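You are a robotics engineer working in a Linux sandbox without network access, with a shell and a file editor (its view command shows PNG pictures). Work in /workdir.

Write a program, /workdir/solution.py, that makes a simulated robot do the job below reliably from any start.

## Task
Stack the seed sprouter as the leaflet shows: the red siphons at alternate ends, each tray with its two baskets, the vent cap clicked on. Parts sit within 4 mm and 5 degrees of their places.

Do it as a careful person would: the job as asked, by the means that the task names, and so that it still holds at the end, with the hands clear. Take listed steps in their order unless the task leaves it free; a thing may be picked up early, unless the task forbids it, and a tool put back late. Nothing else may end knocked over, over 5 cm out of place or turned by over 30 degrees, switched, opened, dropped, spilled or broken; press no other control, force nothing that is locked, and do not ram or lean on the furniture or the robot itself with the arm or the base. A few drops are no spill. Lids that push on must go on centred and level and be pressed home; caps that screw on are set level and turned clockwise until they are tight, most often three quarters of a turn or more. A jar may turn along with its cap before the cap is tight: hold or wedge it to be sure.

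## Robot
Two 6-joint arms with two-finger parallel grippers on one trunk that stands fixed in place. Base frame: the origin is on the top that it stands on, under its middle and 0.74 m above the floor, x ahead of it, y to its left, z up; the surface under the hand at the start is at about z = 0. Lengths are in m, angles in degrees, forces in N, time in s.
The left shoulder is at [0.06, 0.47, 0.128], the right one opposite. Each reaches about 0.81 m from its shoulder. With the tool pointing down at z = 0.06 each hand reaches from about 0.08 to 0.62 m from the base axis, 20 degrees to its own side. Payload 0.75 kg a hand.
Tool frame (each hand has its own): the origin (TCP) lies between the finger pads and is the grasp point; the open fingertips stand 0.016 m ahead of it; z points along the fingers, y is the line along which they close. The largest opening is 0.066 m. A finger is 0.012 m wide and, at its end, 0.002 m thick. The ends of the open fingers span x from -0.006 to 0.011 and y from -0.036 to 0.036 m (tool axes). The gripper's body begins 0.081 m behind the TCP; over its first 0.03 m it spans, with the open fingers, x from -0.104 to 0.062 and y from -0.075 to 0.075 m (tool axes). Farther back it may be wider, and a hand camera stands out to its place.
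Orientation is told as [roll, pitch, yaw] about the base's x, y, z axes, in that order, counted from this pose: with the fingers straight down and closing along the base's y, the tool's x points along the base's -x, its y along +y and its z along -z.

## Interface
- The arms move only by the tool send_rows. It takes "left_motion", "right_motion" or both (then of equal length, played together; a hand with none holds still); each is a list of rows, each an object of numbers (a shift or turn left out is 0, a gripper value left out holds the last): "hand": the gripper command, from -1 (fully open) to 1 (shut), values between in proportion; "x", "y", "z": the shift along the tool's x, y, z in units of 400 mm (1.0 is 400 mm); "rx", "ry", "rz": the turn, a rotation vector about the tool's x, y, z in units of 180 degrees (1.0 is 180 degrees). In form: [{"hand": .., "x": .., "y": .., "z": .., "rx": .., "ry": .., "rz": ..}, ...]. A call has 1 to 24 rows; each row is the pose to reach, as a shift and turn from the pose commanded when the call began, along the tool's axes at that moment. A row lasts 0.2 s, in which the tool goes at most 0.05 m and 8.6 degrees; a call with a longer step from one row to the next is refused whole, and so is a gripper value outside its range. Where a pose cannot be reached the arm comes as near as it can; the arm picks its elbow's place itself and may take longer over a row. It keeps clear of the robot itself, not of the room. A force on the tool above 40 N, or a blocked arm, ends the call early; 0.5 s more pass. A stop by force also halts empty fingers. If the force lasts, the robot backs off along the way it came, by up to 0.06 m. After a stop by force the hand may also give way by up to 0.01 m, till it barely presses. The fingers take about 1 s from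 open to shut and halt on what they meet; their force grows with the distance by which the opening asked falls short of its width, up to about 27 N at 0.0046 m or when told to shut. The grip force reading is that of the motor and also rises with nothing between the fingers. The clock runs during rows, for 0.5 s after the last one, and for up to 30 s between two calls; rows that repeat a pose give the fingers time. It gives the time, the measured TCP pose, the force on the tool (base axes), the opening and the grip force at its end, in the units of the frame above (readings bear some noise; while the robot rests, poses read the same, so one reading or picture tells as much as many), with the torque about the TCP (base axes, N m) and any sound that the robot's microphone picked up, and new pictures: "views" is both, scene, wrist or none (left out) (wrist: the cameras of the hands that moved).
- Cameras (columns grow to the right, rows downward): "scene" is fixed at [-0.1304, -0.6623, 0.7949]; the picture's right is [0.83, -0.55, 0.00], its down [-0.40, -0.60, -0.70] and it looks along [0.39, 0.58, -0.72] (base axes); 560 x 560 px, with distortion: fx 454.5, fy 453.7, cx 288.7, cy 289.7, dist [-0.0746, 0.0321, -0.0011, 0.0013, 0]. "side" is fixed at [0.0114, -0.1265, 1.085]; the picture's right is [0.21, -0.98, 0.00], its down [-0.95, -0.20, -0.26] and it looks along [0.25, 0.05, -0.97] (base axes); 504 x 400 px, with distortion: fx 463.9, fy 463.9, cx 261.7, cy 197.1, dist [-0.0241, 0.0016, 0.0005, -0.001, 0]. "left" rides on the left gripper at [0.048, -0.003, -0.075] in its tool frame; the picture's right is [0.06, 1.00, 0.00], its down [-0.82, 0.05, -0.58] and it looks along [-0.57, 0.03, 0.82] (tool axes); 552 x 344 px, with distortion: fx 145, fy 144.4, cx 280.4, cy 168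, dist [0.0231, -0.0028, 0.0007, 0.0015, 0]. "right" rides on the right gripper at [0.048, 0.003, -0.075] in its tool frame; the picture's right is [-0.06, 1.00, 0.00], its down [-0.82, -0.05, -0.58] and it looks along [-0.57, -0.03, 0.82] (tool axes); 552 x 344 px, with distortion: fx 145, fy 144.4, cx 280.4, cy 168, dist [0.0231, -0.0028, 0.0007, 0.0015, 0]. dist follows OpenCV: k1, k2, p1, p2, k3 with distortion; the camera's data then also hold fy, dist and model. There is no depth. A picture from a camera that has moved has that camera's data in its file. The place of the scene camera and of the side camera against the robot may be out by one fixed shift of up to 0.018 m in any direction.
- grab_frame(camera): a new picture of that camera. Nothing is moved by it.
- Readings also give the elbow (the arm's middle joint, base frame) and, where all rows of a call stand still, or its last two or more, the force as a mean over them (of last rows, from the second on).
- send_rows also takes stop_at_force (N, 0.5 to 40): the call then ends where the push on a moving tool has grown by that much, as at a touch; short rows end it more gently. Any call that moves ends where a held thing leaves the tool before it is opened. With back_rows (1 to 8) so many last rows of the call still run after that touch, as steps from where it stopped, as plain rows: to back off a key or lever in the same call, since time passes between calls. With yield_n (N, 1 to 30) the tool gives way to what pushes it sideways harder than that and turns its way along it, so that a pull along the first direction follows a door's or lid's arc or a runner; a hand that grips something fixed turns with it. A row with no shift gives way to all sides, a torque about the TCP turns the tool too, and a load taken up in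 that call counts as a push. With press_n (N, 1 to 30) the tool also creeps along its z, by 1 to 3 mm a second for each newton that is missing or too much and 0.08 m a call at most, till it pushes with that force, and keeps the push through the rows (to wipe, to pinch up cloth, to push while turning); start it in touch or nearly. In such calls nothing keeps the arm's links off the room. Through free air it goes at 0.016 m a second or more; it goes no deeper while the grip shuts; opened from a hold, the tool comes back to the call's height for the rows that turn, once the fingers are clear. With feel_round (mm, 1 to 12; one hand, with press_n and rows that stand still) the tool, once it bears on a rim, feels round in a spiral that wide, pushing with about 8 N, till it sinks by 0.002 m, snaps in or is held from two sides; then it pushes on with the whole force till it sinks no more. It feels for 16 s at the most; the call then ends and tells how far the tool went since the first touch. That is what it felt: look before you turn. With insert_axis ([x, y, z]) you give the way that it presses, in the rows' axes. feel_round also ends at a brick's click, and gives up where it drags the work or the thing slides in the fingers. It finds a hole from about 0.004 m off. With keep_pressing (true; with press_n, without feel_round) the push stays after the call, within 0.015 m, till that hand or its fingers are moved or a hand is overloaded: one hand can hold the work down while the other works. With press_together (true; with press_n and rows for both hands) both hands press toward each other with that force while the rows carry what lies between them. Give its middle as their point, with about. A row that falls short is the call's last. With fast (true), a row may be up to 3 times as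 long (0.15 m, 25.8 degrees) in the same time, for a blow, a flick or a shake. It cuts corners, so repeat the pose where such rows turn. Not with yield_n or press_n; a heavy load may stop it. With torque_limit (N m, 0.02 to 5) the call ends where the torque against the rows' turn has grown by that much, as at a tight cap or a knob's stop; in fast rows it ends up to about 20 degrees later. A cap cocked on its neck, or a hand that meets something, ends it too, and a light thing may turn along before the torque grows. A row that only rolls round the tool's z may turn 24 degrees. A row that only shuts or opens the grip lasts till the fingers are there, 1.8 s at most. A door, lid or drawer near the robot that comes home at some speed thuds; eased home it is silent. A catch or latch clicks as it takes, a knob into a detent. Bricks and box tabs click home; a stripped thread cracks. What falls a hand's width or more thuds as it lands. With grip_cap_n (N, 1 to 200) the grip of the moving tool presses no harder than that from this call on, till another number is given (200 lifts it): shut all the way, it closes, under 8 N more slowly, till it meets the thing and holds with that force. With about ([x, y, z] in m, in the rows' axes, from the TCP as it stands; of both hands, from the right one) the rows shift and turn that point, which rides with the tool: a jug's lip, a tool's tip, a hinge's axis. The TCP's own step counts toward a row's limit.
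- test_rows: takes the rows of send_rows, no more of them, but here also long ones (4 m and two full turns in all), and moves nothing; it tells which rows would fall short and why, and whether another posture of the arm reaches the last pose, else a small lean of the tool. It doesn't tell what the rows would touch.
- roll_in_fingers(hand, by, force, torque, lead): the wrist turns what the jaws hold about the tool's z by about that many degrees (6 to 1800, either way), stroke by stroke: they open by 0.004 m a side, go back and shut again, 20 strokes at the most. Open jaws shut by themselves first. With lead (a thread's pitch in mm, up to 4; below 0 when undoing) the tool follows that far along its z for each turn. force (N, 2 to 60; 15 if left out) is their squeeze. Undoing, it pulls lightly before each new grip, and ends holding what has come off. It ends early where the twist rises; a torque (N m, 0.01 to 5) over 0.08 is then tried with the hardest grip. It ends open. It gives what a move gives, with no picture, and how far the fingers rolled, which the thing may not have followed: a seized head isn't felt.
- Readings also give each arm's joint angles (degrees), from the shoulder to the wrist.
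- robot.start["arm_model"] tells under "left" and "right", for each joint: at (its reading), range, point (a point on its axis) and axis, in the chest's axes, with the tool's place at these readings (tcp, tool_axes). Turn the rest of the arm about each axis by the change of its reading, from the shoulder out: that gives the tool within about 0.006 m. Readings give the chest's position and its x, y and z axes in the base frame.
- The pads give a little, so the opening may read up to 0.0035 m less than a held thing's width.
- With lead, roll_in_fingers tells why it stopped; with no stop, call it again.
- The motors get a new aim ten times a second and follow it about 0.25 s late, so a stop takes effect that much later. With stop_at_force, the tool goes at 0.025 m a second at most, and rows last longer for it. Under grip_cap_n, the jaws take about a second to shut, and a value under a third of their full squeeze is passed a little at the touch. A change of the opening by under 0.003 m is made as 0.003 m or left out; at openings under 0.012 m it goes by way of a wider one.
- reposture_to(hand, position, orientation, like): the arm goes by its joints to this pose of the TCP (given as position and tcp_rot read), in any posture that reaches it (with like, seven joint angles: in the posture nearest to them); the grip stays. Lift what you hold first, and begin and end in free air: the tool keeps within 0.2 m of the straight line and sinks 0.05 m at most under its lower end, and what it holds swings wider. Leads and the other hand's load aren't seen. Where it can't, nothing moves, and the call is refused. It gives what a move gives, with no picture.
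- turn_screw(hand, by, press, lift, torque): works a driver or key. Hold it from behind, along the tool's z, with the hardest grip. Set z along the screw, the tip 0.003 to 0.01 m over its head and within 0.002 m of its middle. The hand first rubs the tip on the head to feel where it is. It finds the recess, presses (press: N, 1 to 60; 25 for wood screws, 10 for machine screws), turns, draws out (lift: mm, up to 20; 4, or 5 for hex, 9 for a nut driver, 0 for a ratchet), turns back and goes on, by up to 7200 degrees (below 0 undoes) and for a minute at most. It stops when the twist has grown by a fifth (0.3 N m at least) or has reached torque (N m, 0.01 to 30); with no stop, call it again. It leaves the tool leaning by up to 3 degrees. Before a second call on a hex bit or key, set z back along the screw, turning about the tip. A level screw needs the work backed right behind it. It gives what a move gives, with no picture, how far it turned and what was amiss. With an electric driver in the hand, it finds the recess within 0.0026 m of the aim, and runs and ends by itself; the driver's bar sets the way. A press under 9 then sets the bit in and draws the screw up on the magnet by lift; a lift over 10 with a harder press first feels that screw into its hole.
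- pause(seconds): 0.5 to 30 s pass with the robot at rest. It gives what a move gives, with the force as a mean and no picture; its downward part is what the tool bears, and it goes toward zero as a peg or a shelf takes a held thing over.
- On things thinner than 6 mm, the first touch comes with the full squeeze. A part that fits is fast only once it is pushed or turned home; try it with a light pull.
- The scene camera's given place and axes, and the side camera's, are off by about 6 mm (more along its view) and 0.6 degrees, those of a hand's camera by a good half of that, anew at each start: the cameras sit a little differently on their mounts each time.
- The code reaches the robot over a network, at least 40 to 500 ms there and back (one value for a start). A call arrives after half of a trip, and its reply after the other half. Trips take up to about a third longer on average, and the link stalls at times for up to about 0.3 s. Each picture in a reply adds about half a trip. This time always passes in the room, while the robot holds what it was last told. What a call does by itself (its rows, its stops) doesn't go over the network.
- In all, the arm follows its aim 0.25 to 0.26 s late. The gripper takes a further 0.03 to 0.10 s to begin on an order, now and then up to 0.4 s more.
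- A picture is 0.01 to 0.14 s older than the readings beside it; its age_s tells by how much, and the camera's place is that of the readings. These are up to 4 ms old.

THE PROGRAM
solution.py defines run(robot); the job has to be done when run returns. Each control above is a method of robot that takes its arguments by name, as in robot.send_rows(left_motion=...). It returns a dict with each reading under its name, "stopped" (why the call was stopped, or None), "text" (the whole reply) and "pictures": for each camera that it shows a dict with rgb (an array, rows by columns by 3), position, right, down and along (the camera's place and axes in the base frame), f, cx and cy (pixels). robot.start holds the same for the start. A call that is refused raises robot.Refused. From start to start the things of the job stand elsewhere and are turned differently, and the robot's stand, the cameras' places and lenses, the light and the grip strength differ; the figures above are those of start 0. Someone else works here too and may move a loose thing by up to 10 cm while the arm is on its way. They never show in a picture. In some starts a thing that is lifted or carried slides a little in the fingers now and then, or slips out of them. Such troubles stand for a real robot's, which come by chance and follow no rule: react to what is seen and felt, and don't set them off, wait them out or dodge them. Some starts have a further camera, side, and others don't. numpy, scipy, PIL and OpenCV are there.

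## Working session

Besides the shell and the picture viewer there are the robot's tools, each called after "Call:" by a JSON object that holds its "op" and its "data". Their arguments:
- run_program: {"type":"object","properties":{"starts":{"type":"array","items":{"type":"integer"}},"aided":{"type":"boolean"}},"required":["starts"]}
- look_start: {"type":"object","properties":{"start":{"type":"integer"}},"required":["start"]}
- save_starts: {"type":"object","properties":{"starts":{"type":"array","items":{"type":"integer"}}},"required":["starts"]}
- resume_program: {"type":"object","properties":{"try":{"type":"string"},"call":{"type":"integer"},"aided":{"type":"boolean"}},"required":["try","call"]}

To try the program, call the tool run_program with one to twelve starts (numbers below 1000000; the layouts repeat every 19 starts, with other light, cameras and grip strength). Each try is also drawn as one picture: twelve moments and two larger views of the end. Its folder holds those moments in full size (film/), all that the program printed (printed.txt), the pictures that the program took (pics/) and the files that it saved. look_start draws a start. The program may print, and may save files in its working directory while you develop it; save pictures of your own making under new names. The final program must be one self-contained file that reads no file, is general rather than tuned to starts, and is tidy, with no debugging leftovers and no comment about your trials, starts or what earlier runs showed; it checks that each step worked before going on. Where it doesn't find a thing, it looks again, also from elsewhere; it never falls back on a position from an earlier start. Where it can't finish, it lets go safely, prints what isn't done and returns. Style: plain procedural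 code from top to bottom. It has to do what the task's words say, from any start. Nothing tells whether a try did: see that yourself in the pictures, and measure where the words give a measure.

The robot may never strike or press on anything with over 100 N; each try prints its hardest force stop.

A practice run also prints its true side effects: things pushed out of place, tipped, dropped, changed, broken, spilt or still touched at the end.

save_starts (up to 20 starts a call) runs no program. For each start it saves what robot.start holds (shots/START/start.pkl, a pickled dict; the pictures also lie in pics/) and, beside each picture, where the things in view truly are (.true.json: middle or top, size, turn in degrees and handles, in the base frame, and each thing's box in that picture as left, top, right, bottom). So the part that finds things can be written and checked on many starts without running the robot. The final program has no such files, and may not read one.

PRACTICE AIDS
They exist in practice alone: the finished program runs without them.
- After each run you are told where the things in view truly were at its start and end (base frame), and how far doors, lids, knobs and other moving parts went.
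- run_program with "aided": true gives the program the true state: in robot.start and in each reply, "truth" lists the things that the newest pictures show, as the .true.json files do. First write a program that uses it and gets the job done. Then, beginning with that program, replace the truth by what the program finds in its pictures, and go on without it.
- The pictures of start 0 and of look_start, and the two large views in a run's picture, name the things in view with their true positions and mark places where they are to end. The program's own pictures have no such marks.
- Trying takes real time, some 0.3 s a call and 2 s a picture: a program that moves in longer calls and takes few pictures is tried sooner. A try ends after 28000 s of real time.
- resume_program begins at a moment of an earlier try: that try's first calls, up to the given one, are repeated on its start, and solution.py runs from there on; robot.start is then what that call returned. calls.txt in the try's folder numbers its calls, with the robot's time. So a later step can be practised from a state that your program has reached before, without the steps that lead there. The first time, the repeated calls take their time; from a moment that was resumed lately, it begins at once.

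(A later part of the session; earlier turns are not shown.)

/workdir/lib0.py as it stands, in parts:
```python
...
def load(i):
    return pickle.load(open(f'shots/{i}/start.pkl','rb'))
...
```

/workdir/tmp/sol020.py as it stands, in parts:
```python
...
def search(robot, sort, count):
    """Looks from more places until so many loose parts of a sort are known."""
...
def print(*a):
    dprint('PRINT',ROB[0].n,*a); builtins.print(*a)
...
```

```bash
cd /workdir; cat src/p4*.py; sed -n '200,300p' runs/020_start58/dbg.txt
```

```text
# ---------------------------------------------------------------- finding things

def new_thing(kind, T, sort=None, channel=None):
    body = BODIES[kind]
    return dict(kind=kind, sort=sort, channel=channel, T=T, hand=None, shape=SHAPES.get(kind),
                body=body, radius=norm(body["corners"] - body["middle"], axis=1).max(),
                seen=0, missed=0, stub_votes=0.0, placed=False, base=TABLE, inside=None, tried=[])


def forget(thing):
    THINGS[:] = [other for other in THINGS if other is not thing]


def on_plane(view, image, xs, ys, z):
    """The image as it lies on a level plane, and where it is in free view."""
    grid = np.stack(np.meshgrid(xs, ys, [z], indexing="ij"), -1)[:, :, 0]
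    points = apply(inv(camera_frames(view)[-1]), grid)
    uv = pixels(view, points)
    free = (sample(view["free"], uv, cv2.BORDER_CONSTANT) > 0.99) & (points[..., 2] > 0.02)
    return sample(image, uv), free


def edge_maps(view, channel, xs, ys, z, slack):
    """For 24 directions, how well an edge that faces that way shows near each cell of a plane."""
    image, free = on_plane(view, view["channels"][channel], xs, ys, z)
    gx, gy = cv2.Sobel(image, -1, 0, 1, scale=1 / 8), cv2.Sobel(image, -1, 1, 0, scale=1 / 8)
    size = np.sqrt(gx * gx + gy * gy + 3.0 ** 2)
    maps = []
    for a in np.arange(24) * np.pi / 12:
        facing = np.maximum(-(gx * np.float32(np.cos(a)) + gy * np.float32(np.sin(a))) / size, 0)
        near = cv2.dilate(facing * facing * facing * free, np.ones((slack, slack)))
        maps.append(np.where(free, near, np.float32(np.nan)))
    return np.array(maps)


def candidates(view, sort, level):
    """The most likely poses of a sort of part that stands on a level plane."""
    kind, _, channel, _ = SORTS[sort]
    rings = np.array(OUTLINES[kind]) * MM + Z * level
    if kind in ROUND:
        facing, along, yaws = np.arange(12) * np.pi / 6, 0, [0.0]
    else:
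        facing, along = np.repeat(np.arange(4) * np.pi / 2, 6), np.tile(np.linspace(-0.75, 0.75, 6), 4)
        yaws = np.arange(0, 180, 6) * DEG
    unit = np.array([np.cos(facing) - along * np.sin(facing), np.sin(facing) + along * np.cos(facing)])
    cell, cells, border = 2.5 * MM, 170, 48
    eye = camera_frames(view)[-1][:3, 3]
    xs, ys = (eye[k] + np.arange(-cells, cells + 1) * cell for k in (0, 1))
    maps = [edge_maps(view, channel, xs, ys, z, 5 if length > 0.1 else 3) for length, _, z in rings]
    inside, free = on_plane(view, view["channels"][channel], xs, ys, (level + rings[0, 2]) / 2)
    likely = cv2.dilate(inside * free, np.ones((7, 7))) > (100 if channel in COLOURLESS else 10)
    stride = 1 if kind in ROUND else 2
    i, j = np.array(np.nonzero(likely[border:-border:stride, border:-border:stride])) * stride + border
    found = []
    for yaw in yaws:
        angle, edges, outward = facing + yaw, [], []
        for (length, width, z), edge_map in zip(rings, maps):
            offsets = upright(0, 0, 0, yaw)[:2, :2] @ (unit * [[length], [width]]) / 2 / cell
            I, J = np.round(offsets)[:, None].astype(int) + np.array([i, j])[:, :, None]
            edges.append(edge_map[np.round(angle * 12 / np.pi).astype(int) % 24, I, J])
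            outward.append(((I - cells) * np.cos(angle) + (J - cells) * np.sin(angle)) / (eye[2] - z))
        edge = np.where(outward[0] > outward[1], *edges)
        score = np.nan_to_num(edge, nan=0.25).mean(1) * (np.isnan(edge).mean(1) < 0.45)
        found += [(score[k], xs[i[k]], ys[j[k]], yaw) for k in np.nonzero(score > 0.4)[0]]
    best = []
    for _, x, y, yaw in sorted(found, reverse=True):
        if len(best) < 6 and all(np.hypot(x - T[0, 3], y - T[1, 3]) > 15 * MM for T in best):
            best.append(upright(x, y, level, yaw))
    return best


def tint(view, T, points):
    uv = pixels(view, apply(T, points))
    colours = sample(view["rgb"], uv[sample(view["free"], uv, cv2.BORDER_CONSTANT) > 0.99])
    if len(colours) < 6:
        return np.full(2, np.nan)
    r, g, b = np.median(colours, axis=0)
    return np.array([r - g, (r + g) / 2 - b]) * 3 / (r + g + b + 1)


def looks_right(view, thing, T):
    """Whether the colours in and around the outline at T are those of the part on the mat."""
    points, _, normal = silhouette(thing["shape"], inv(T)[:3, 3], thing["radius"] / 8)
    middle = thing["shape"][0]["middle"]
    within = tint(view, T, middle + (points - middle) * (0.92 if thing["kind"] == "basket" else 0.6))
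    own = SORTS[thing["sort"]][3]
    return (norm(within - own) < 0.15 + 0.5 * norm(own)
            and norm(tint(view, T, points + normal * 8 * MM)) < 0.3)


def overlap(a, b):
    """Whether the middle of one thing stands within the other."""
    for outer, inner in ((a, b), (b, a)):
        point = apply(inv(world_pose(outer)) @ world_pose(inner), inner["body"]["middle"])
        if distance(outer["body"], point) < 4 * MM:
            return True
    return False


def discover(view, sort, level=0.0, inside=None):
    """Gives the parts of a sort that the view shows and that are not yet known."""
    kind, _, channel, _ = SORTS[sort]
    found = []
    for T in candidates(view, sort, level):
        thing = new_thing(kind, T, sort, channel)
        thing.update(doubt=spread(3, 0.05, 0.02, 3), inside=inside)
        if any(overlap(thing, other) for other in THINGS if other is not inside):
            continue
        for fit in fit_outlines(view, [thing])[0]:
            relative = fit["T"] @ pose(fit["shift"][:3], fit["shift"][3:6])
            if fit["support"] > 0.68 and fit["share"] > 0.55 and looks_right(view, thing, relative):
                add_node(thing, T, spread(100, 0.05, 0.02, 60))
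                jacobian = predict(view, thing)[1][[0, 1, 5]]
                narrow_filter(jacobian, np.diag([4 * MM, 4 * MM, 4 * DEG]) ** 2)
                THINGS.append(thing)
                found.append(thing)
    return found


def turn_about(thing):
    half_turn = upright(0, 0, 0, np.pi)
    thing["T"] = thing["T"] @ half_turn
    FILTER["cov"][thing["at"]] = adjoint(half_turn) @ FILTER["cov"][thing["at"]]
    FILTER["cov"][:, thing["at"]] = FILTER["cov"][:, thing["at"]] @ adjoint(half_turn).T


def vote_on_stub(view, tray):
    """Turns a tray about if the black hole of its stub shows at the other end."""
    T = predict(view, tray)[0]
    holes = np.mgrid[-3:3.1, -3:3.1, 0:1].reshape(3, -1).T * MM
    for end in (1, -1):
        centres = holes + STUB * (end, 1, 1)
        uv = pixels(view, apply(T, centres[:, None] + np.vstack([0 * X, disc(9, 0)])))
        if sample(view["free"], uv, cv2.BORDER_CONSTANT).min() > 0.99:
            pale = sample(view["channels"]["pale"], uv)
            dark = (1 - pale[:, 0] / np.percentile(pale[:, 1:], 30, axis=1)).max()
            tray["stub_votes"] += end * (min(dark, 0.3) - 0.08)
    if tray["stub_votes"] < 0:
        tray["stub_votes"] *= -1
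        turn_about(tray)


def track(view):
    """Refines everything that is near, and counts what was and what was not seen."""
    near = [thing for thing in THINGS if thing["shape"] and thing["hand"] in (None, view["arm"])
            and norm(predict(view, thing)[0][:3, 3]) < 0.45]
    for thing in THINGS:
        thing["fit"] = None
    for fit in observe(view, near):
        thing = fit["thing"]
        thing["fit"] = fit
        if fit["support"] > SEEN:
            thing["seen"] += 1
            if thing["kind"] == "tray" and thing["hand"] is None and not thing["placed"]:
                vote_on_stub(view, thing)
        elif fit["support"] < 0.35 and fit["share"] > 0.5:
            thing["missed"] += 1


def of_sort(sort):
    return [thing for thing in THINGS if thing["sort"] == sort]


def merit(thing):
    """How much speaks for a thing being there."""
    return thing["seen"] - 2 * thing["missed"]


def study(views, sorts):
    """Goes through the views, finds the parts of these sorts, and keeps the best of each."""
    for thing in THINGS:
        thing.update(seen=0, missed=0, stub_votes=0.0)
    for view in views:
        open_view(view)
        track(view)
        wanted = [sort for sort in sorts if sum(merit(thing) > 2 for thing in of_sort(sort)) < SORTS[sort][1]]
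        if sum((discover(view, sort) for sort in wanted), []):
            track(view)
        for thing in list(THINGS):
            if thing["missed"] > thing["seen"]:
                forget(thing)
    for sort in sorts:
        for rank, thing in enumerate(sorted(of_sort(sort), key=merit, reverse=True)):
            if rank >= SORTS[sort][1] or merit(thing) < 1:
                forget(thing)


def find_leaflet(views):
    """The leaflet's foot is a straight edge with the mat in front of it, and it has two ends."""
    cell = 5 * MM
    xs, ys = np.arange(0.3, 0.75, cell), np.arange(-0.7, 0.7, cell)
    total, weight = np.zeros((2, len(xs), len(ys)), np.float32)
    for view in views:
        pale, free = on_plane(view, view["channels"]["pale"], xs, ys, 0.0)
        behind, before = np.roll(pale, -1, 0), np.roll(pale, 1, 0)
        free &= np.roll(free, -1, 0) & np.roll(free, 1, 0)
        total += free * np.clip(np.log((behind + 1) / (before + 1)) / 0.4, 0, 1)
        weight += free
    edge = total / (weight + 0.5)
    best = (0, 0, 0, 0)
    for slant in np.arange(-20, 21) * DEG:
        kernel = np.zeros((41, 121), np.float32)
        for s in range(-56, 57):
            kernel[20 - round(s * np.sin(slant)), 60 + round(s * np.cos(slant))] += 1 if abs(s) <= 42 else -1
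        score = cv2.filter2D(edge, -1, kernel / 85, borderType=cv2.BORDER_CONSTANT)
        i, j = np.unravel_index(score.argmax(), score.shape)
        best = max(best, (score[i, j], xs[i], ys[j], slant))
    score, x, y, slant = best
    if score > 0.3:
        T = upright(x, y, 0, slant - np.pi / 2) @ pose(Y * 96.5 * MM)
        THINGS.append(new_thing("leaflet", T, channel="pale"))
    return score


   look 354 thing 0.99/0.47 base 1.00/0.36 rel[ -2.4   2.2  55.7 |  0.8   0.7   0.4] d[  0.0  -0.3   0.1 | -0.1   0.1  -0.0] TRUE [0.286, 0.049] yaw -86.0 tilt 2 z [0.193, 0.226]
  LOWER nudge [0. 0. 0.]
   look 356 thing 0.99/0.45 base 0.98/0.36 rel[  2.7   0.9  43.0 |  0.5   0.0   0.2] d[  0.0  -0.1   0.0 | -0.1   0.1  -0.1] TRUE [0.288, 0.054] yaw -86.0 tilt 2 z [0.181, 0.214]
   settle 3 [  0.8  -2.3  -0.1 |  0.7  -0.6  -0.2] -> [ -0.0  -0.1   0.6 | -0.2  -0.1   0.1]
   dip 360 rel[  2.5   1.2  32.4 |  0.4  -0.2   0.1] lag 2.4 F [1.1, 2.5, 4.3]
   step 361 rel[  0.7   0.0  20.9 |  0.2  -0.0  -0.1] lag -1.1 F [4.7, 22.9, 4.7]
   step 362 rel[  0.4   0.3  13.6 |  0.2  -0.0  -0.3] lag -0.5 F [4.8, 21.3, 5.2]
   step 363 rel[  0.8   0.6   5.6 |  0.1  -0.3   0.2] lag -0.4 F [4.2, 20.9, 3.0]
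   step 364 rel[  0.2  -0.4   1.4 | -0.2  -0.5   0.3] lag 3.5 F [-0.8, -7.2, -2.6]
   step 365 rel[  0.1  -0.1   1.7 | -0.0  -0.7  -0.0] lag 4.7 F [-2.6, -11.7, -0.7]
   look 366 thing 0.99/0.45 base 0.92/0.26 rel[ -0.0   0.1   1.7 |  0.0  -0.7  -0.1] d[ -0.0  -0.0  -0.1 |  0.0  -0.0  -0.0] TRUE [0.289, 0.053] yaw -87.0 tilt 2 z [0.139, 0.172]
   look 369 thing 0.99/1.00 base 0.90/0.41 rel[ -0.1   0.1  -0.5 | -0.0  -0.6  -0.0]  TRUE [0.289, 0.053] yaw -87.0 tilt 2 z [0.14, 0.171]
  DONE purple basket True
PICK siphon [0.087, -0.006, -0.0] left 0 24 cost 4.4 call 369 t 606.1
   detour 34
   look 375 thing 0.73/1.00 base -   TRUE [0.084, -0.014] yaw 115.0 tilt 0 z [0.0, 0.029]
   look 377 thing 1.00/1.00 base -   TRUE [0.084, -0.014] yaw 115.0 tilt 0 z [0.0, 0.029]
   settle 1 [ -0.1  -1.2   0.8 | -0.2   0.3  -1.5] -> [ -0.3  -0.8   0.9 |  0.6   0.4  -0.0]
   grip 17.5
   look 381 thing 1.00/0.51 base -   TRUE [0.084, -0.015] yaw 115.0 tilt 0 z [0.0, 0.029]
   look 383 thing 1.00/0.48 base -  d[ -0.3   0.3   0.5 | -0.0  -0.0  -0.0] TRUE [0.085, -0.015] yaw 115.0 tilt 0 z [0.06, 0.09]
  PLACE on tray call 383
   detour 22
   look 386 thing 1.00/0.51 base 1.00/0.42 rel[  1.8   1.8  62.1 | -0.0   0.4  -0.2] d[ -0.1  -0.1  -0.3 | -0.1   0.2   0.0] TRUE [0.289, -0.003] yaw -155.0 tilt 2 z [0.199, 0.229]
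  LOWER nudge [0. 0. 0.]
   look 388 thing 1.00/0.51 base 0.94/0.29 rel[ -0.3   0.4  23.6 |  0.0   0.3  -0.1] d[ -0.3   0.0  -0.2 |  0.0   0.2   0.1] TRUE [0.291, -0.004] yaw -155.0 tilt 2 z [0.161, 0.191]
   settle 3 [  0.2   1.2   0.2 | -0.3  -0.4   0.1] -> [ -0.2  -0.1   2.1 | -0.2  -0.1  -0.1]
   dip 392 rel[  1.3  -0.2   9.0 |  0.4  -1.0   0.2] lag -2.1 F [-5.8, 9.6, -2.2]
   step 393 rel[ -0.0  -0.2   1.5 |  0.1  -0.2  -0.0] lag -1.6 F [7.7, -12.6, 2.5]
   step 394 rel[ -0.4   0.0   1.1 | -0.1   0.4   0.0] lag 4.1 F [5.5, -7.2, 9.7]
   look 395 thing 1.00/0.49 base 1.00/0.19 rel[ -0.7  -0.1   0.8 | -0.2   0.6   0.1] d[ -0.2   0.0  -0.2 | -0.1   0.2   0.0] TRUE [0.292, -0.004] yaw -154.0 tilt 2 z [0.138, 0.168]
   look 398 thing 1.00/1.00 base 1.00/0.41 rel[ -0.8   0.4   0.9 |  0.2   0.3  -0.1]  TRUE [0.291, -0.004] yaw -155.0 tilt 2 z [0.138, 0.168]
  DONE siphon True
PICK lid [0.321, -0.162, 0.0] right 0 -24 cost 3.1 call 398 t 653.7
   look 403 thing 0.92/0.78 base -   TRUE [0.321, -0.166] yaw 86.0 tilt 0 z [0.0, 0.027]
   look 405 thing 0.97/0.72 base -   TRUE [0.321, -0.166] yaw 86.0 tilt 0 z [0.0, 0.027]
   settle 1 [  0.4  -0.6   0.2 | -0.1   0.2   0.0] -> [  0.4   0.2   1.0 |  0.2   0.3  -0.2]
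   settle 6 [ -1.0   1.3   0.3 |  0.1   0.2   0.2] -> [ -1.1   1.1   0.2 | -0.1   0.0   0.3]
   grip 20.7
   look 415 thing 0.93/0.61 base -   TRUE [0.323, -0.166] yaw 86.0 tilt 0 z [0.0, 0.027]
   look 417 thing 0.94/0.61 base -  d[ -0.1  -0.1  -0.4 | -0.1  -0.3   0.0] TRUE [0.322, -0.166] yaw 86.0 tilt 0 z [0.058, 0.086]
  PLACE on tray call 417
   look 419 thing 0.98/0.60 base - rel[-27.2   0.7  52.4 | -0.2  -0.2  -0.1] d[  0.0   0.1   0.0 | -0.0   0.1  -0.0] TRUE [0.291, 0.032] yaw 93.0 tilt 2 z [0.222, 0.254]
  LOWER nudge [0. 0. 0.]
   look 421 thing 0.98/0.60 base - rel[  0.2  -0.2  10.4 | -0.0   0.0  -0.3] d[  0.0   0.0   0.0 | -0.0   0.1  -0.0] TRUE [0.291, 0.06] yaw 93.0 tilt 1 z [0.181, 0.212]
   settle 5 [ -0.6  -0.5   1.6 |  0.6  -0.3   0.3] -> [ -0.0   0.3  -0.1 |  0.2   0.1  -0.2]
   dip 427 rel[ -0.5   0.7   0.5 |  0.3   0.6   0.3] lag 4.4 F [-2.2, -4.3, 3.9]
   look 428 thing 0.99/0.58 base - rel[ -0.4   0.7   0.5 |  0.2   0.4   0.3] d[  0.1  -0.0   0.0 | -0.0  -0.2  -0.0] TRUE [0.29, 0.06] yaw 94.0 tilt 2 z [0.17, 0.202]
   look 431 thing 1.00/0.67 base 1.00/0.32 rel[ -1.7   1.5   0.6 | -0.1  -0.5  -0.1]  TRUE [0.29, 0.061] yaw 94.0 tilt 2 z [0.17, 0.202]
  DONE lid True
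PICK vent cap [0.208, -0.095, -0.0] left 0 8 cost 1.3 call 431 t 702.2
   look 437 thing 1.00/1.00 base -   TRUE [0.206, -0.101] yaw 1.0 tilt 0 z [0.0, 0.021]
   look 439 thing 0.97/1.00 base -   TRUE [0.206, -0.101] yaw 1.0 tilt 0 z [0.0, 0.021]
   settle 1 [  0.8   0.6  -1.3 | -0.1  -0.0   0.2] -> [  0.3   0.5  -0.8 | -0.0   0.2   0.2]
   grip 30.8
   look 443 thing 0.96/0.57 base -   TRUE [0.207, -0.101] yaw 1.0 tilt 0 z [0.0, 0.021]
   look 445 thing 1.00/0.57 base -  d[  0.0   0.0  -0.0 | -0.1   0.0   0.0] TRUE [0.207, -0.1] yaw 1.0 tilt 0 z [0.059, 0.08]
  PLACE on lid call 445
   look 447 thing 1.00/0.57 base 0.78/0.49 rel[ -0.3   1.6  58.2 | -0.0   0.2   0.4] d[  0.0   0.0   0.0 | -0.0   0.0  -0.0] TRUE [0.288, 0.06] yaw -15.0 tilt 2 z [0.24, 0.262]
  LOWER nudge [0. 0. 0.]
   look 449 thing 1.00/0.57 base 0.96/0.52 rel[  0.6   0.1  23.8 |  0.0   0.3   0.4] d[  0.0   0.0   0.0 | -0.0  -0.0   0.0] TRUE [0.289, 0.059] yaw -16.0 tilt 2 z [0.205, 0.228]
   settle 1 [ -1.2   1.6   0.1 | -0.8  -0.7  -0.4] -> [ -0.3  -0.2   0.5 |  0.0  -0.0   0.1]
   dip 451 rel[  1.1   1.0  12.4 |  0.4   0.3  -0.0] lag 1.4 F [-3.8, 7.4, -3.2]
   dip 453 rel[ -0.5   0.4   1.6 | -0.5  -0.1  -0.2] lag 4.7 F [-4.2, 7.5, 0.0]
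   !! call 455 send_rows ['heard: snap']
   pressed 456 True rel[  0.0  -0.3   0.5 | -0.4   0.1  -0.1] [([-4.2, 7.5, 0.0], None), ([-2.7, 4.9, 5.8], None), ([-3.4, 6.5, 9.9], 'snap'), ([-2.7, 6.4, 1.0], None)]
   look 457 thing 1.00/0.25 base 1.00/0.48 rel[  0.6   0.0   0.4 | -0.4   0.1  -0.0] d[ -0.0   0.0   0.0 |  0.0   0.0   0.0] TRUE [0.288, 0.059] yaw -16.0 tilt 2 z [0.182, 0.204]
   look 460 thing 1.00/0.51 base 1.00/0.67 rel[  0.6   0.8   0.7 | -0.7   0.0  -0.4]  TRUE [0.288, 0.059] yaw -16.0 tilt 2 z [0.182, 0.204]
  DONE vent cap True
   side 463 left sup ['0.95/0.38', '1.00/0.12', '1.00/0.14', '0.81/0.14', '0.91/0.85'] est [[-0.5, 3.4], [0.5, 3.0], [0.7, 2.1], [1.8, 0.6]] true [[1.0, 4.0], [1.0, 3.0], [2.0, 3.0], [1.0, 2.0]] [287.  58.]
   side 468 right sup ['1.00/0.46', '-', '0.73/0.10', '0.92/0.14', '0.85/0.62'] est [[-0.4, 3.6], [0.7, 3.3], [0.7, 2.4], [1.7, 1.1]] true [[1.0, 4.0], [1.0, 3.0], [2.0, 3.0], [1.0, 2.0]] [287.  58.]
LEAN [1.72 1.15 0.  ] call 468
NUDGE [-2.13 -1.43 -0.  ] call 468
   side 473 left sup ['-', '-', '-', '1.00/0.26', '1.00/0.78'] est [[-0.4, 3.6], [0.8, 3.3], [1.0, 2.5], [1.7, 1.0]] true [[1.0, 4.0], [1.0, 3.0], [2.0, 3.0], [1.0, 2.0]] [287.  58.]
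   side 475 left sup ['-', '-', '-', '0.00/0.00', '0.98/0.67'] est [[-0.3, 3.6], [0.8, 3.3], [1.0, 2.5], [1.6, 1.0]] true [[1.0, 4.0], [1.0, 3.0], [2.0, 3.0], [1.0, 2.0]] [287.  58.]
   settle 5 [ -0.8  -0.2   0.2 | -0.2  -0.0  -0.2] -> [  0.3   0.5  -0.0 |  0.2  -0.4  -0.2]
   grip 30.4
   side 487 left sup ['1.00/0.37', '1.00/0.11', '1.00/0.12', '0.79/0.24', '0.92/0.85'] est [[-0.5, 3.3], [-0.1, 2.4], [0.4, 0.7], [0.0, -0.2]] true [[1.0, 4.0], [1.0, 3.0], [0.0, 2.0], [-1.0, 1.0]] [287.  58.]
   side 492 right sup ['1.00/0.44', '0.00/0.08', '1.00/0.10', '0.89/0.12', '0.97/0.85'] est [[-0.5, 3.5], [0.1, 2.6], [0.2, 0.9], [-0.0, 0.0]] true [[1.0, 4.0], [1.0, 3.0], [0.0, 2.0], [-1.0, 1.0]] [287.  58.]
LEAN [-0.01  0.14  0.  ] call 492
PRINT 495 The sprouter is stacked.
END t 818.6 calls 495 cpu 258.714470365
```

```bash
cd /workdir; cat > y1.py <<'EOF'
import glob,re,numpy as np,sys
rows=[]
for f in sorted(glob.glob('runs/0[12][0-9]_start*/dbg.txt')):
    if int(f[5:8])<15: continue
    L=open(f).read().split('\n')
    k=0
    for i,l in enumerate(L):
        if re.match(r'\s+DONE (tray|lid)',l):
            looks=[x for x in L[max(0,i-4):i] if x.strip().startswith('look') and 'rel[' in x]
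            if len(looks)<2: continue
            def rel(x): return np.array([float(v) for v in re.search(r'rel\[([^\]]*)\]',x).group(1).replace('|',' ').split()])
            a,b=rel(looks[-2]),rel(looks[-1])
            hi=lambda r:r[2]+abs(r[3])*np.pi/180*46+abs(r[4])*np.pi/180*88
            t=re.search(r'tilt (\d+) z \[([^\]]*)\]',looks[-1])
            rows.append((hi(b),f[5:16],l.split()[1],k,l.split()[-1],a,hi(a),b,t.group(1) if t else None,t.group(2) if t else None))
            k+=1
rows.sort(key=lambda r:-r[0])
np.set_printoptions(precision=1,suppress=True,linewidth=200)
for r in rows[:25]: print(f'{r[0]:.1f}',r[1],r[2],r[3],r[4],r[5],f'{r[6]:.1f}',r[7],r[8],r[9])
print(len(rows))
B=np.array([r[7] for r in rows]); A=np.array([r[5] for r in rows])
print('inspect mean',B.mean(0),'sd',B.std(0)); print('held mean',A.mean(0),'sd',A.std(0))
print(np.percentile([r[0] for r in rows],[50,90,95,99]),np.percentile([r[6] for r in rows],[50,90,95,99]))
print('tilted true:')
for r in rows:
    if r[8] not in ('0',None): print(f'{r[0]:.1f}',r[1],r[2],r[3],r[4],r[5],f'{r[6]:.1f}',r[7],r[8],r[9])
EOF
python y1.py; grep -n "PRINT\|LEAN\|NUDGE\|!!" runs/020_start*/dbg.txt | grep -v snap
```

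```text
7.2 016_start7/ tray 1 False [-0.6 -0.3 -0.4  0.   0.3  0.2] 0.1 [-0.3 -0.6  1.4 -0.2  3.7  0.3] 0 0.088, 0.134
4.8 015_start17 lid 3 False [ 2.1  0.3  1.9 -0.4  0.1 -0.1] 2.4 [ 0.8 -0.2  2.5  0.6 -1.2  0. ] 0 0.17, 0.197
4.2 015_start17 lid 5 False [ 0.  -0.3  1.9  0.1  0.4 -0.1] 2.6 [ 0.8 -0.8  2.6  1.2  0.4 -0. ] 0 0.17, 0.197
4.1 015_start17 lid 7 False [-0.8 -1.1  2.  -0.   0.3  0.1] 2.5 [-0.8 -1.6  2.6  1.3  0.3  0.1] 0 0.17, 0.197
4.1 015_start17 lid 4 False [ 0.5 -0.3  1.9 -0.1 -0.  -0.1] 2.0 [ 1.1 -0.6  2.7  1.3  0.2 -0.1] 0 0.17, 0.197
4.0 019_start61 tray 1 False [ 0.7 -0.4  1.3  0.1  0.1 -0.2] 1.5 [ 4.2 -0.4  1.6 -0.3 -1.4 -0.4] 2 0.088, 0.139
3.9 015_start17 lid 6 False [ 1.3 -1.   1.4  0.   0.4  0.1] 2.0 [-0.3 -1.4  2.3  1.2  0.4  0.1] 0 0.17, 0.197
3.8 018_start56 tray 2 False [ 0.4 -0.1  0.1 -0.4  0.  -0.1] 0.4 [ 2.9 -0.9  0.6  0.4  1.9 -0.3] 0 0.129, 0.175
3.7 019_start59 tray 1 False [-1.2 -0.4  1.4 -0.1  0.6 -0.2] 2.4 [-3.1 -0.5  0.9  0.6  1.5 -0.6] 2 0.047, 0.098
3.5 019_start59 tray 0 False [ 0.1 -0.3 -1.3 -0.4  0.2 -0.2] -0.7 [ 1.1 -0.5 -0.7 -0.5  2.5 -0.1] 0 0.047, 0.093
3.3 015_start17 lid 9 True [-1.3  1.5  1.4  0.2 -0.4  0.1] 2.2 [ 0.2  1.5  2.  -1.  -0.3  0.1] 0 0.17, 0.197
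3.3 020_start58 tray 0 True [-0.  -0.   1.9 -0.1  0.7 -0.1] 3.1 [-2.5 -0.7  0.8  0.   1.6 -0.1] 2 0.047, 0.098
3.2 015_start0/ lid 3 True [-0.9  0.1  1.2 -0.2 -0.4 -0.1] 2.0 [-2.1 -1.   2.   0.6 -0.5 -0. ] 0 0.17, 0.197
3.2 015_start5/ lid 4 True [-0.8 -2.2  1.8  0.1 -0.3 -0. ] 2.3 [-1.1 -1.6  2.1  0.8 -0.3  0. ] 0 0.17, 0.197
2.9 017_start20 tray 2 True [-0.7  0.1  0.6 -0.2  0.7  0. ] 1.8 [-1.3  1.4  1.   0.1  1.2  0.1] 0 0.129, 0.175
2.8 017_start20 tray 1 True [-0.   0.   0.3 -0.   0.2 -0. ] 0.6 [ 0.5 -0.   0.9 -0.3  1.1 -0.3] 0 0.088, 0.134
2.8 015_start1/ lid 3 True [0.5 0.8 1.6 0.  0.5 0. ] 2.4 [ 0.1  0.4  2.2 -0.2  0.3 -0.1] 0 0.17, 0.197
2.5 018_start52 tray 2 True [-1.   0.3  0.  -0.2 -0.6  0.5] 1.1 [-0.4  0.8 -0.8  0.1 -2.1  0.5] 0 0.129, 0.175
2.4 017_start18 tray 0 True [ 0.5 -0.8  1.6  0.4  0.3  0.2] 2.4 [ 0.1 -0.2  0.9  0.1  0.9  0.1] 0 0.047, 0.093
2.4 017_start20 lid 3 True [-0.3  0.1  1.9 -0.2 -0.3 -0. ] 2.5 [-1.6 -0.1  1.5  0.3 -0.4 -0.2] 0 0.17, 0.197
2.3 020_start69 tray 2 True [-0.1 -0.3  1.1 -0.4 -0.1  0.2] 1.6 [0.3 0.2 0.7 0.3 0.9 0. ] 0 0.129, 0.175
2.3 017_start16 lid 3 True [-2.  -0.1  1.3 -0.2 -0.5  0.2] 2.2 [-1.3 -0.3  1.   0.3 -0.7  0.2] 0 0.17, 0.197
2.2 020_start65 lid 3 True [-0.2 -1.2  2.8 -0.1  0.1 -0.1] 3.0 [ 1.6 -1.6  1.7  0.3 -0.2 -0.3] 0 0.17, 0.197
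2.2 017_start11 tray 1 True [-0.   0.3 -0.6  0.6  0.3 -0.1] 0.3 [ 0.5  0.   0.2 -0.   1.3 -0.3] 0 0.088, 0.134
2.2 018_start54 lid 3 True [-0.3  1.   0.8 -0.  -0.2  0. ] 1.1 [0.2 0.4 0.1 0.3 1.2 0. ] 0 0.17, 0.197
176
inspect mean [ 0.1 -0.  -0.   0.1  0.1 -0. ] sd [1.  0.8 0.9 0.4 0.6 0.2]
held mean [ 0.2 -0.   0.4 -0.1  0.2 -0. ] sd [0.8 0.8 1.2 0.2 0.3 0.1]
[0.7 2.4 3.6 4.3] [0.9 2.4 2.7 4.4]
tilted true:
4.0 019_start61 tray 1 False [ 0.7 -0.4  1.3  0.1  0.1 -0.2] 1.5 [ 4.2 -0.4  1.6 -0.3 -1.4 -0.4] 2 0.088, 0.139
3.7 019_start59 tray 1 False [-1.2 -0.4  1.4 -0.1  0.6 -0.2] 2.4 [-3.1 -0.5  0.9  0.6  1.5 -0.6] 2 0.047, 0.098
3.3 020_start58 tray 0 True [-0.  -0.   1.9 -0.1  0.7 -0.1] 3.1 [-2.5 -0.7  0.8  0.   1.6 -0.1] 2 0.047, 0.098
1.8 020_start58 tray 2 True [ 0.4  0.4  0.6  0.1  0.5 -0.1] 1.4 [0.2 0.6 0.3 0.2 0.9 0. ] 2 0.129, 0.18
1.6 020_start58 tray 1 True [ 0.3  0.6 -0.6  0.5  0.1  0. ] -0.0 [ 0.2 -0.4 -0.4  0.2 -1.2  0. ] 2 0.088, 0.139
1.4 020_start58 lid 3 True [-0.4  0.7  0.5  0.2  0.4  0.3] 1.3 [-1.7  1.5  0.6 -0.1 -0.5 -0.1] 2 0.17, 0.202
runs/020_start58/dbg.txt:271:LEAN [1.72 1.15 0.  ] call 468
runs/020_start58/dbg.txt:272:NUDGE [-2.13 -1.43 -0.  ] call 468
runs/020_start58/dbg.txt:279:LEAN [-0.01  0.14  0.  ] call 492
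runs/020_start58/dbg.txt:280:PRINT 495 The sprouter is stacked.
runs/020_start64/dbg.txt:278:LEAN [-0.15 -2.27 -0.  ] call 474
runs/020_start64/dbg.txt:279:NUDGE [0.18 2.77 0.  ] call 474
runs/020_start64/dbg.txt:286:LEAN [ 0.04 -0.51 -0.  ] call 495
runs/020_start64/dbg.txt:287:PRINT 498 The sprouter is stacked.
runs/020_start65/dbg.txt:18:PRINT 65 the tray is not where it was; trying again
runs/020_start65/dbg.txt:339:LEAN [3.26 0.67 0.  ] call 589
runs/020_start65/dbg.txt:340:NUDGE [-3.75 -0.77 -0.  ] call 589
runs/020_start65/dbg.txt:347:LEAN [1.12 0.52 0.  ] call 608
runs/020_start65/dbg.txt:348:PRINT 610 The sprouter is stacked.
runs/020_start66/dbg.txt:11:   !! call 56 send_rows ['stopped in row 5 (left hand): the held thing left the tool; the commanded pose is now the measured one']
runs/020_start66/dbg.txt:12:PRINT 56 the left arm was stopped on its way; trying again
runs/020_start66/dbg.txt:339:LEAN [ 2.64  1.09 -0.  ] call 585
runs/020_start66/dbg.txt:340:NUDGE [-3.1  -1.28  0.  ] call 585
runs/020_start66/dbg.txt:347:LEAN [ 1.44  0.67 -0.  ] call 605
runs/020_start66/dbg.txt:348:NUDGE [-1.89 -0.88  0.  ] call 605
runs/020_start66/dbg.txt:354:LEAN [ 1.26  0.   -0.  ] call 624
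runs/020_start66/dbg.txt:355:PRINT 627 The sprouter is stacked.
runs/020_start67/dbg.txt:117:PRINT 204 the orange basket is not where it was; trying again
runs/020_start67/dbg.txt:292:LEAN [2.85 0.1  0.  ] call 462
runs/020_start67/dbg.txt:293:NUDGE [-3.35 -0.12 -0.  ] call 462
runs/020_start67/dbg.txt:299:LEAN [0.57 0.66 0.  ] call 481
runs/020_start67/dbg.txt:300:PRINT 484 The sprouter is stacked.
runs/020_start68/dbg.txt:262:LEAN [ 2.18 -0.73 -0.  ] call 419
runs/020_start68/dbg.txt:263:NUDGE [-2.66  0.88  0.  ] call 419
runs/020_start68/dbg.txt:270:LEAN [ 0.3  -0.22 -0.  ] call 439
runs/020_start68/dbg.txt:271:PRINT 442 The sprouter is stacked.
runs/020_start69/dbg.txt:83:PRINT 165 the tray is not where it was; trying again
runs/020_start69/dbg.txt:284:LEAN [ 2.31 -0.07  0.  ] call 498
runs/020_start69/dbg.txt:285:NUDGE [-2.81  0.08 -0.  ] call 498
runs/020_start69/dbg.txt:292:LEAN [-0.55  0.07 -0.  ] call 522
runs/020_start69/dbg.txt:293:PRINT 525 The sprouter is stacked.
runs/020_start70/dbg.txt:93:PRINT 182 there is no way to the orange basket; trying again
runs/020_start70/dbg.txt:285:LEAN [ 3.21 -2.33  0.  ] call 481
runs/020_start70/dbg.txt:286:NUDGE [-3.24  2.35 -0.  ] call 481
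runs/020_start70/dbg.txt:293:LEAN [ 0.83 -0.53  0.  ] call 504
runs/020_start70/dbg.txt:294:PRINT 507 The sprouter is stacked.
```

```bash
cd /workdir; ls runs/020_start58 runs/020_start58/pics | head -60; cat devlib.py | head -80; cat dev1.py
```

```text
runs/020_start58:
calls.txt
dbg.txt
film
film.png
log.pkl
ov_043.jpg
ov_045.jpg
ov_054.jpg
ov_056.jpg
ov_058.jpg
ov_060.jpg
ov_063.jpg
ov_066.jpg
ov_069.jpg
ov_071.jpg
ov_074.jpg
ov_076.jpg
ov_079.jpg
ov_081.jpg
ov_094.jpg
ov_097.jpg
ov_100.jpg
ov_102.jpg
ov_111.jpg
ov_113.jpg
ov_116.jpg
ov_118.jpg
ov_126.jpg
ov_129.jpg
ov_133.jpg
ov_135.jpg
ov_140.jpg
ov_142.jpg
ov_144.jpg
ov_146.jpg
ov_155.jpg
ov_158.jpg
ov_164.jpg
ov_166.jpg
ov_170.jpg
ov_172.jpg
ov_175.jpg
ov_177.jpg
ov_183.jpg
ov_186.jpg
ov_191.jpg
ov_193.jpg
ov_197.jpg
ov_199.jpg
ov_203.jpg
ov_205.jpg
ov_213.jpg
ov_216.jpg
ov_222.jpg
ov_224.jpg
ov_234.jpg
ov_236.jpg
ov_239.jpg
ov_241.jpg


# ======== development only ========
import builtins, pickle, time
LOG = []
def dprint(*a):
    with open('dbg.txt', 'a') as f: builtins.print(*a, file=f)
np.set_printoptions(precision=2, suppress=True, linewidth=220)
class Rec:
    def __init__(s, robot):
        s._r = robot; s.start = robot.start; s.Refused = robot.Refused; s.n = 0; s.t = 0; s.truth = {}; s.last = robot.start
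        LOG.append(('start', {}, robot.start))
    def __getattr__(s, name):
        def call(**kw):
            r = getattr(s._r, name)(**kw); s.n += 1; s.t = r.get('t', s.t); s.last = r
            LOG.append((name, kw, r))
            if r.get('stopped') or r.get('heard') or 'out of reach' in r['text']: dprint('   !! call', s.n, name, [l for l in r['text'].split('\n') if not l.startswith(('left_','right_','chest','t:','left j','right j'))])
            return r
        return call
def save_log():
    pickle.dump(LOG, open('log.pkl', 'wb'))

import traceback
ROB=[None]
NAMES={'sprouter dish':'dish','sprouter tray':'tray','sprouter lid':'lid','green seed basket':'green basket','orange seed basket':'orange basket','purple seed basket':'purple basket','siphon cap':'siphon','vent cap':'vent cap','sprouter leaflet':'leaflet'}
def f6(t): return '[%5.1f %5.1f %5.1f |%5.1f %5.1f %5.1f]'%tuple(np.r_[t[:3]*1e3,t[3:]/DEG])
def wrapf(name,after=None,before=None):
    f=globals()[name]
    def w(*a,**k):
        if before: before(*a,**k)
        r=f(*a,**k)
        if after: after(r,*a,**k)
        return r
    globals()[name]=w
def print(*a):
    dprint('PRINT',ROB[0].n,*a); builtins.print(*a)
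CUR={}; REC=[]
def rel():
    return 'rel'+f6(twist(misfit(CUR['place']))) if 'place' in CUR else ''
def sup(t): return '-' if not t or not t.get('fit') else '%.2f/%.2f'%(t['fit']['support'],t['fit']['share'])
def trt(th):
    T=world_pose(th); c=[t for t in ROB[0].last.get('truth',[]) if NAMES.get(t['name'])==th['sort']]
    return min(c,key=lambda t:norm(np.array(t['centre'])-apply(T,th['body']['middle']))) if c else None
def tr(th):
    t=trt(th)
    return 'TRUE %s yaw %s tilt %s z %s'%(t['centre'][:2],t['yaw'],t['tilt'],t['foot_top_z']) if t else ''
def overlay(view,sc=2):
    im=cv2.resize(view['lens']['rgb'][...,::-1],None,fx=sc,fy=sc,interpolation=cv2.INTER_CUBIC)
    for t in THINGS:
        if not t['shape'] or t['hand'] not in (None,view['arm']): continue
        T=predict(view,t)[0]
        if T[2,3]<0.02 or norm(T[:3,3])>0.45: continue
        uv=visible_outline(view,t,T,neighbours(view,t))[0]
        for u in uv:
            x,y=np.round((u+0.5)*sc-0.5).astype(int); im[y,x]=(255,0,0) if t['hand'] else (0,255,255) if t['channel']!='pale' else (0,0,255)
        if len(uv) and t.get('fit'): cv2.putText(im,'%.2f'%t['fit']['support'],tuple((uv.mean(0)*sc).astype(int).tolist()),0,0.4,(255,0,255))
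    cv2.putText(im,str(ROB[0].n),(5,15),0,0.5,(0,255,0))
    return im[:280*sc]
def b_look(robot,arm,**k): CUR['held0']=arm['held']['T'].copy() if arm['held'] else None; CUR['slid']=False
def a_look(r,robot,arm,**k):
    cv2.imwrite('ov_%03d.jpg'%robot.n,overlay(r),[cv2.IMWRITE_JPEG_QUALITY,92])
    th=CUR.get('thing')
    if CUR.get('straight'):
        tt={round(t['foot_top_z'][0]*1e3):np.array(t['centre'][:2]) for t in ROB[0].last.get('truth',[]) if t['name'] in ('sprouter dish','sprouter tray','sprouter lid')}
        dprint('   side',robot.n,arm['name'],'sup',[sup(t) for t in tiers()],'est',[((t['T'][:2,3]-tiers()[0]['T'][:2,3])*1e3).round(1).tolist() for t in tiers()[1:]],'true',[((tt[k]-tt[0])*1e3).round().tolist() for k in sorted(tt) if k] if 0 in tt else '',tt.get(0,np.zeros(1))*1e3); return
    if th is None: dprint('   look',robot.n); return
    base=CUR['place']['base'] if 'place' in CUR else None
    dprint('   look',robot.n,'thing',sup(th),'base',sup(base),rel(),('SLID' if CUR['slid'] else 'd')+f6(twist(inv(CUR['held0'])@arm['held']['T'])) if arm['held'] else '',tr(th))
    REC.append(dict(n=robot.n,sort=th['sort'],held=bool(arm['held']),sup=th['fit'] and th['fit']['support'],bsup=base and base.get('fit') and base['fit']['support'],rel=twist(misfit(CUR['place'])) if base else None,true=trt(th),btrue=trt(base) if base and base is not TABLE else None,slid=CUR['slid'],T=world_pose(th),B=base and base['T'],seat=base and CUR['place']['seat']))
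wrapf('look',a_look,b_look)
def a_slide(r,view,held,*a): CUR['slid']=np.trace(FILTER['cov'][held['at'],held['at']][:3,:3])>(3.2*MM)**2
wrapf('allow_for_slide',a_slide)
def b_pick(robot,plan):
    CUR.clear(); CUR.update(thing=plan['thing'],plan=plan); dprint('PICK',plan['thing']['sort'],plan['thing']['T'][:3,3].round(3).tolist(),plan['arm']['name'],plan['key'][1],round(plan['key'][2]/DEG),'cost %.1f'%plan['cost'],'call',robot.n,'t',robot.t)
wrapf('pick',None,b_pick)
def b_place(robot,plan): CUR['place']=plan; dprint('  PLACE on',plan['base']['kind'],'call',robot.n)
wrapf('place',lambda r,robot,plan:dprint('  DONE',plan['thing']['sort'],plan['thing']['placed']),b_place)
wrapf('lower',None,lambda robot,plan,m:dprint('  LOWER nudge',plan['nudge']*1e3))
def b_settle(robot,arm,T,*a): CUR['n']=robot.n; CUR['m']=miss(arm,arm['q'],T)
wrapf('settle',lambda r,robot,arm,T,*a:robot.n>CUR['n'] and dprint('   settle',robot.n-CUR['n'],f6(CUR['m']),'->',f6(miss(arm,arm['q'],T))),b_settle)
wrapf('dip',lambda r,robot,arm,T,*a,**k:dprint('   dip',robot.n,rel(),'lag %.1f'%(-miss(arm,arm['q'],T)[2]*1e3),'F',robot.last.get(arm['name']+'_force')))
wrapf('glide',lambda r,robot,arm,T,*a,**k:k.get('learn') is False and dprint('   step',robot.n,rel(),'lag %.1f'%(-miss(arm,arm['q'],T)[2]*1e3),'F',robot.last.get(arm['name']+'_force')))
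wrapf('press_home',lambda r,robot,arm:dprint('   pressed',robot.n,arm['snapped'],rel(),[(x[2].get(arm['name']+'_force'),x[2].get('heard')) for x in LOG[CUR['n']:]]),lambda robot,arm:CUR.update(n=robot.n))
wrapf('set_grip',lambda r,robot,arm,w:w==0 and dprint('   grip %.1f'%(arm['width']*1e3)))
wrapf('survey',lambda r,robot:dprint('SURVEY',[(t['sort'] or t['kind'],t['seen'],t['missed']) for t in THINGS]))
wrapf('discover',lambda r,view,sort,*a:r and ROB[0].n>42 and dprint('   FOUND',sort,[t['T'][:3,3].round(3).tolist() for t in r]))
wrapf('detour',lambda r,*a:dprint('   detour',r and len(r)))
wrapf('lean_of_stack',lambda r,robot:dprint('LEAN',r*1e3,'call',robot.n),lambda robot:(CUR.clear(),CUR.update(straight=1)))
wrapf('nudge_lid',None,lambda robot,s:dprint('NUDGE',s*1e3,'call',robot.n))
_run=run
def run(robot):
    robot=ROB[0]=Rec(robot)
    try: _run(robot)
    except Exception: dprint('CRASH',traceback.format_exc())
    dprint('END t',robot.t,'calls',robot.n,'cpu',time.process_time())
    save_log(); pickle.dump(REC,open('rec.pkl','wb'))
```

```bash
cd /workdir; cat ed.py; cat build.sh; cat rp.py; python - <<'EOF'
import json,glob
import numpy as np
out=[]
for s in range(0,39):
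    f=sorted(glob.glob(f'shots/{s}/**/*scene*.true.json',recursive=True))
    if not f: continue
    d=json.load(open(f[0]))
    d=d if isinstance(d,list) else d.get('things',d)
    for t in d:
        if t['name']=='sprouter dish': out.append((s,t['centre'][:2],t['yaw']))
print(out)
EOF
```

```text
def sub(p,a,b):
    import glob
    p=glob.glob('/workdir/src/'+p+'*')[0]; s=open(p).read(); assert s.count(a)==1,(p,a,s.count(a)); open(p,'w').write(s.replace(a,b))
#!/bin/bash
cd /workdir; cat src/p*.py devlib.py "$@" > solution.py; python -m pyflakes solution.py 2>/dev/null; python -c "import ast;ast.parse(open('solution.py').read())"
# deterministic replay of a logged run with the same solution; snapshots the state before each look and pick
import sys,pickle,os,cv2
sol,run=sys.argv[1:3]; last=int(sys.argv[3]) if len(sys.argv)>3 else 10**9
L=pickle.load(open(f'runs/{run}/log.pkl','rb')); src=open(sol).read()
os.makedirs(f'tmp/snap/{run}',exist_ok=True); os.chdir(f'tmp/snap/{run}')
g={'__name__':'s'}; exec(compile(src,'/workdir/'+sol,'exec'),g)
class Fake:
    class Refused(Exception): pass
    start=L[0][2]; n=0
    def __getattr__(s,name):
        def call(**kw):
            s.n+=1
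            if s.n>=len(L) or s.n>last: os._exit(0)
            if L[s.n][0]!=name: print('DIVERGED',s.n,name,L[s.n][0]); os._exit(0)
            return L[s.n][2]
        return call
F=Fake()
def snap(tag):
    for t in g['THINGS']: t['fit']=None if tag=='pick' else t.get('fit')
    pickle.dump({k:g[k] for k in ('THINGS','FILTER','ARMS','TABLE','CUR')},open(f'{tag}_{F.n+(tag=="look"):03d}.pkl','wb'))
g['wrapf']('pick',None,lambda robot,plan:(g['CUR'].update(next=plan),snap('pick')))
g['wrapf']('look',None,lambda *a,**k:snap('look'))
g['run'](F)
[(0, [0.23, -0.02], -90.0), (1, [0.287, 0.059], -86.0), (2, [0.316, -0.013], -88.0), (3, [0.332, -0.026], -95.0), (4, [0.264, -0.009], -85.0), (5, [0.328, -0.026], -88.0), (6, [0.362, -0.04], -79.0), (7, [0.346, -0.022], -102.0), (8, [0.341, -0.022], -89.0), (9, [0.332, -0.027], -94.0), (10, [0.272, 0.034], -85.0), (11, [0.265, -0.028], -82.0), (12, [0.336, -0.013], -88.0), (13, [0.312, 0.023], -88.0), (14, [0.272, -0.082], -93.0), (15, [0.311, -0.027], -96.0), (16, [0.31, 0.022], -90.0), (17, [0.282, 0.023], -85.0), (18, [0.324, -0.019], -93.0), (19, [0.23, -0.02], -90.0), (20, [0.287, 0.059], -86.0), (21, [0.316, -0.013], -88.0), (22, [0.332, -0.026], -95.0), (23, [0.264, -0.009], -85.0), (24, [0.328, -0.026], -88.0), (25, [0.362, -0.04], -79.0), (26, [0.346, -0.022], -102.0), (27, [0.341, -0.022], -89.0), (28, [0.332, -0.027], -94.0), (29, [0.272, 0.035], -85.0), (30, [0.265, -0.028], -82.0), (31, [0.336, -0.013], -88.0), (32, [0.312, 0.024], -88.0), (33, [0.272, -0.082], -93.0), (34, [0.311, -0.028], -96.0), (35, [0.31, 0.023], -90.0), (36, [0.282, 0.023], -85.0), (37, [0.324, -0.019], -93.0), (38, [0.23, -0.02], -90.0)]
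```

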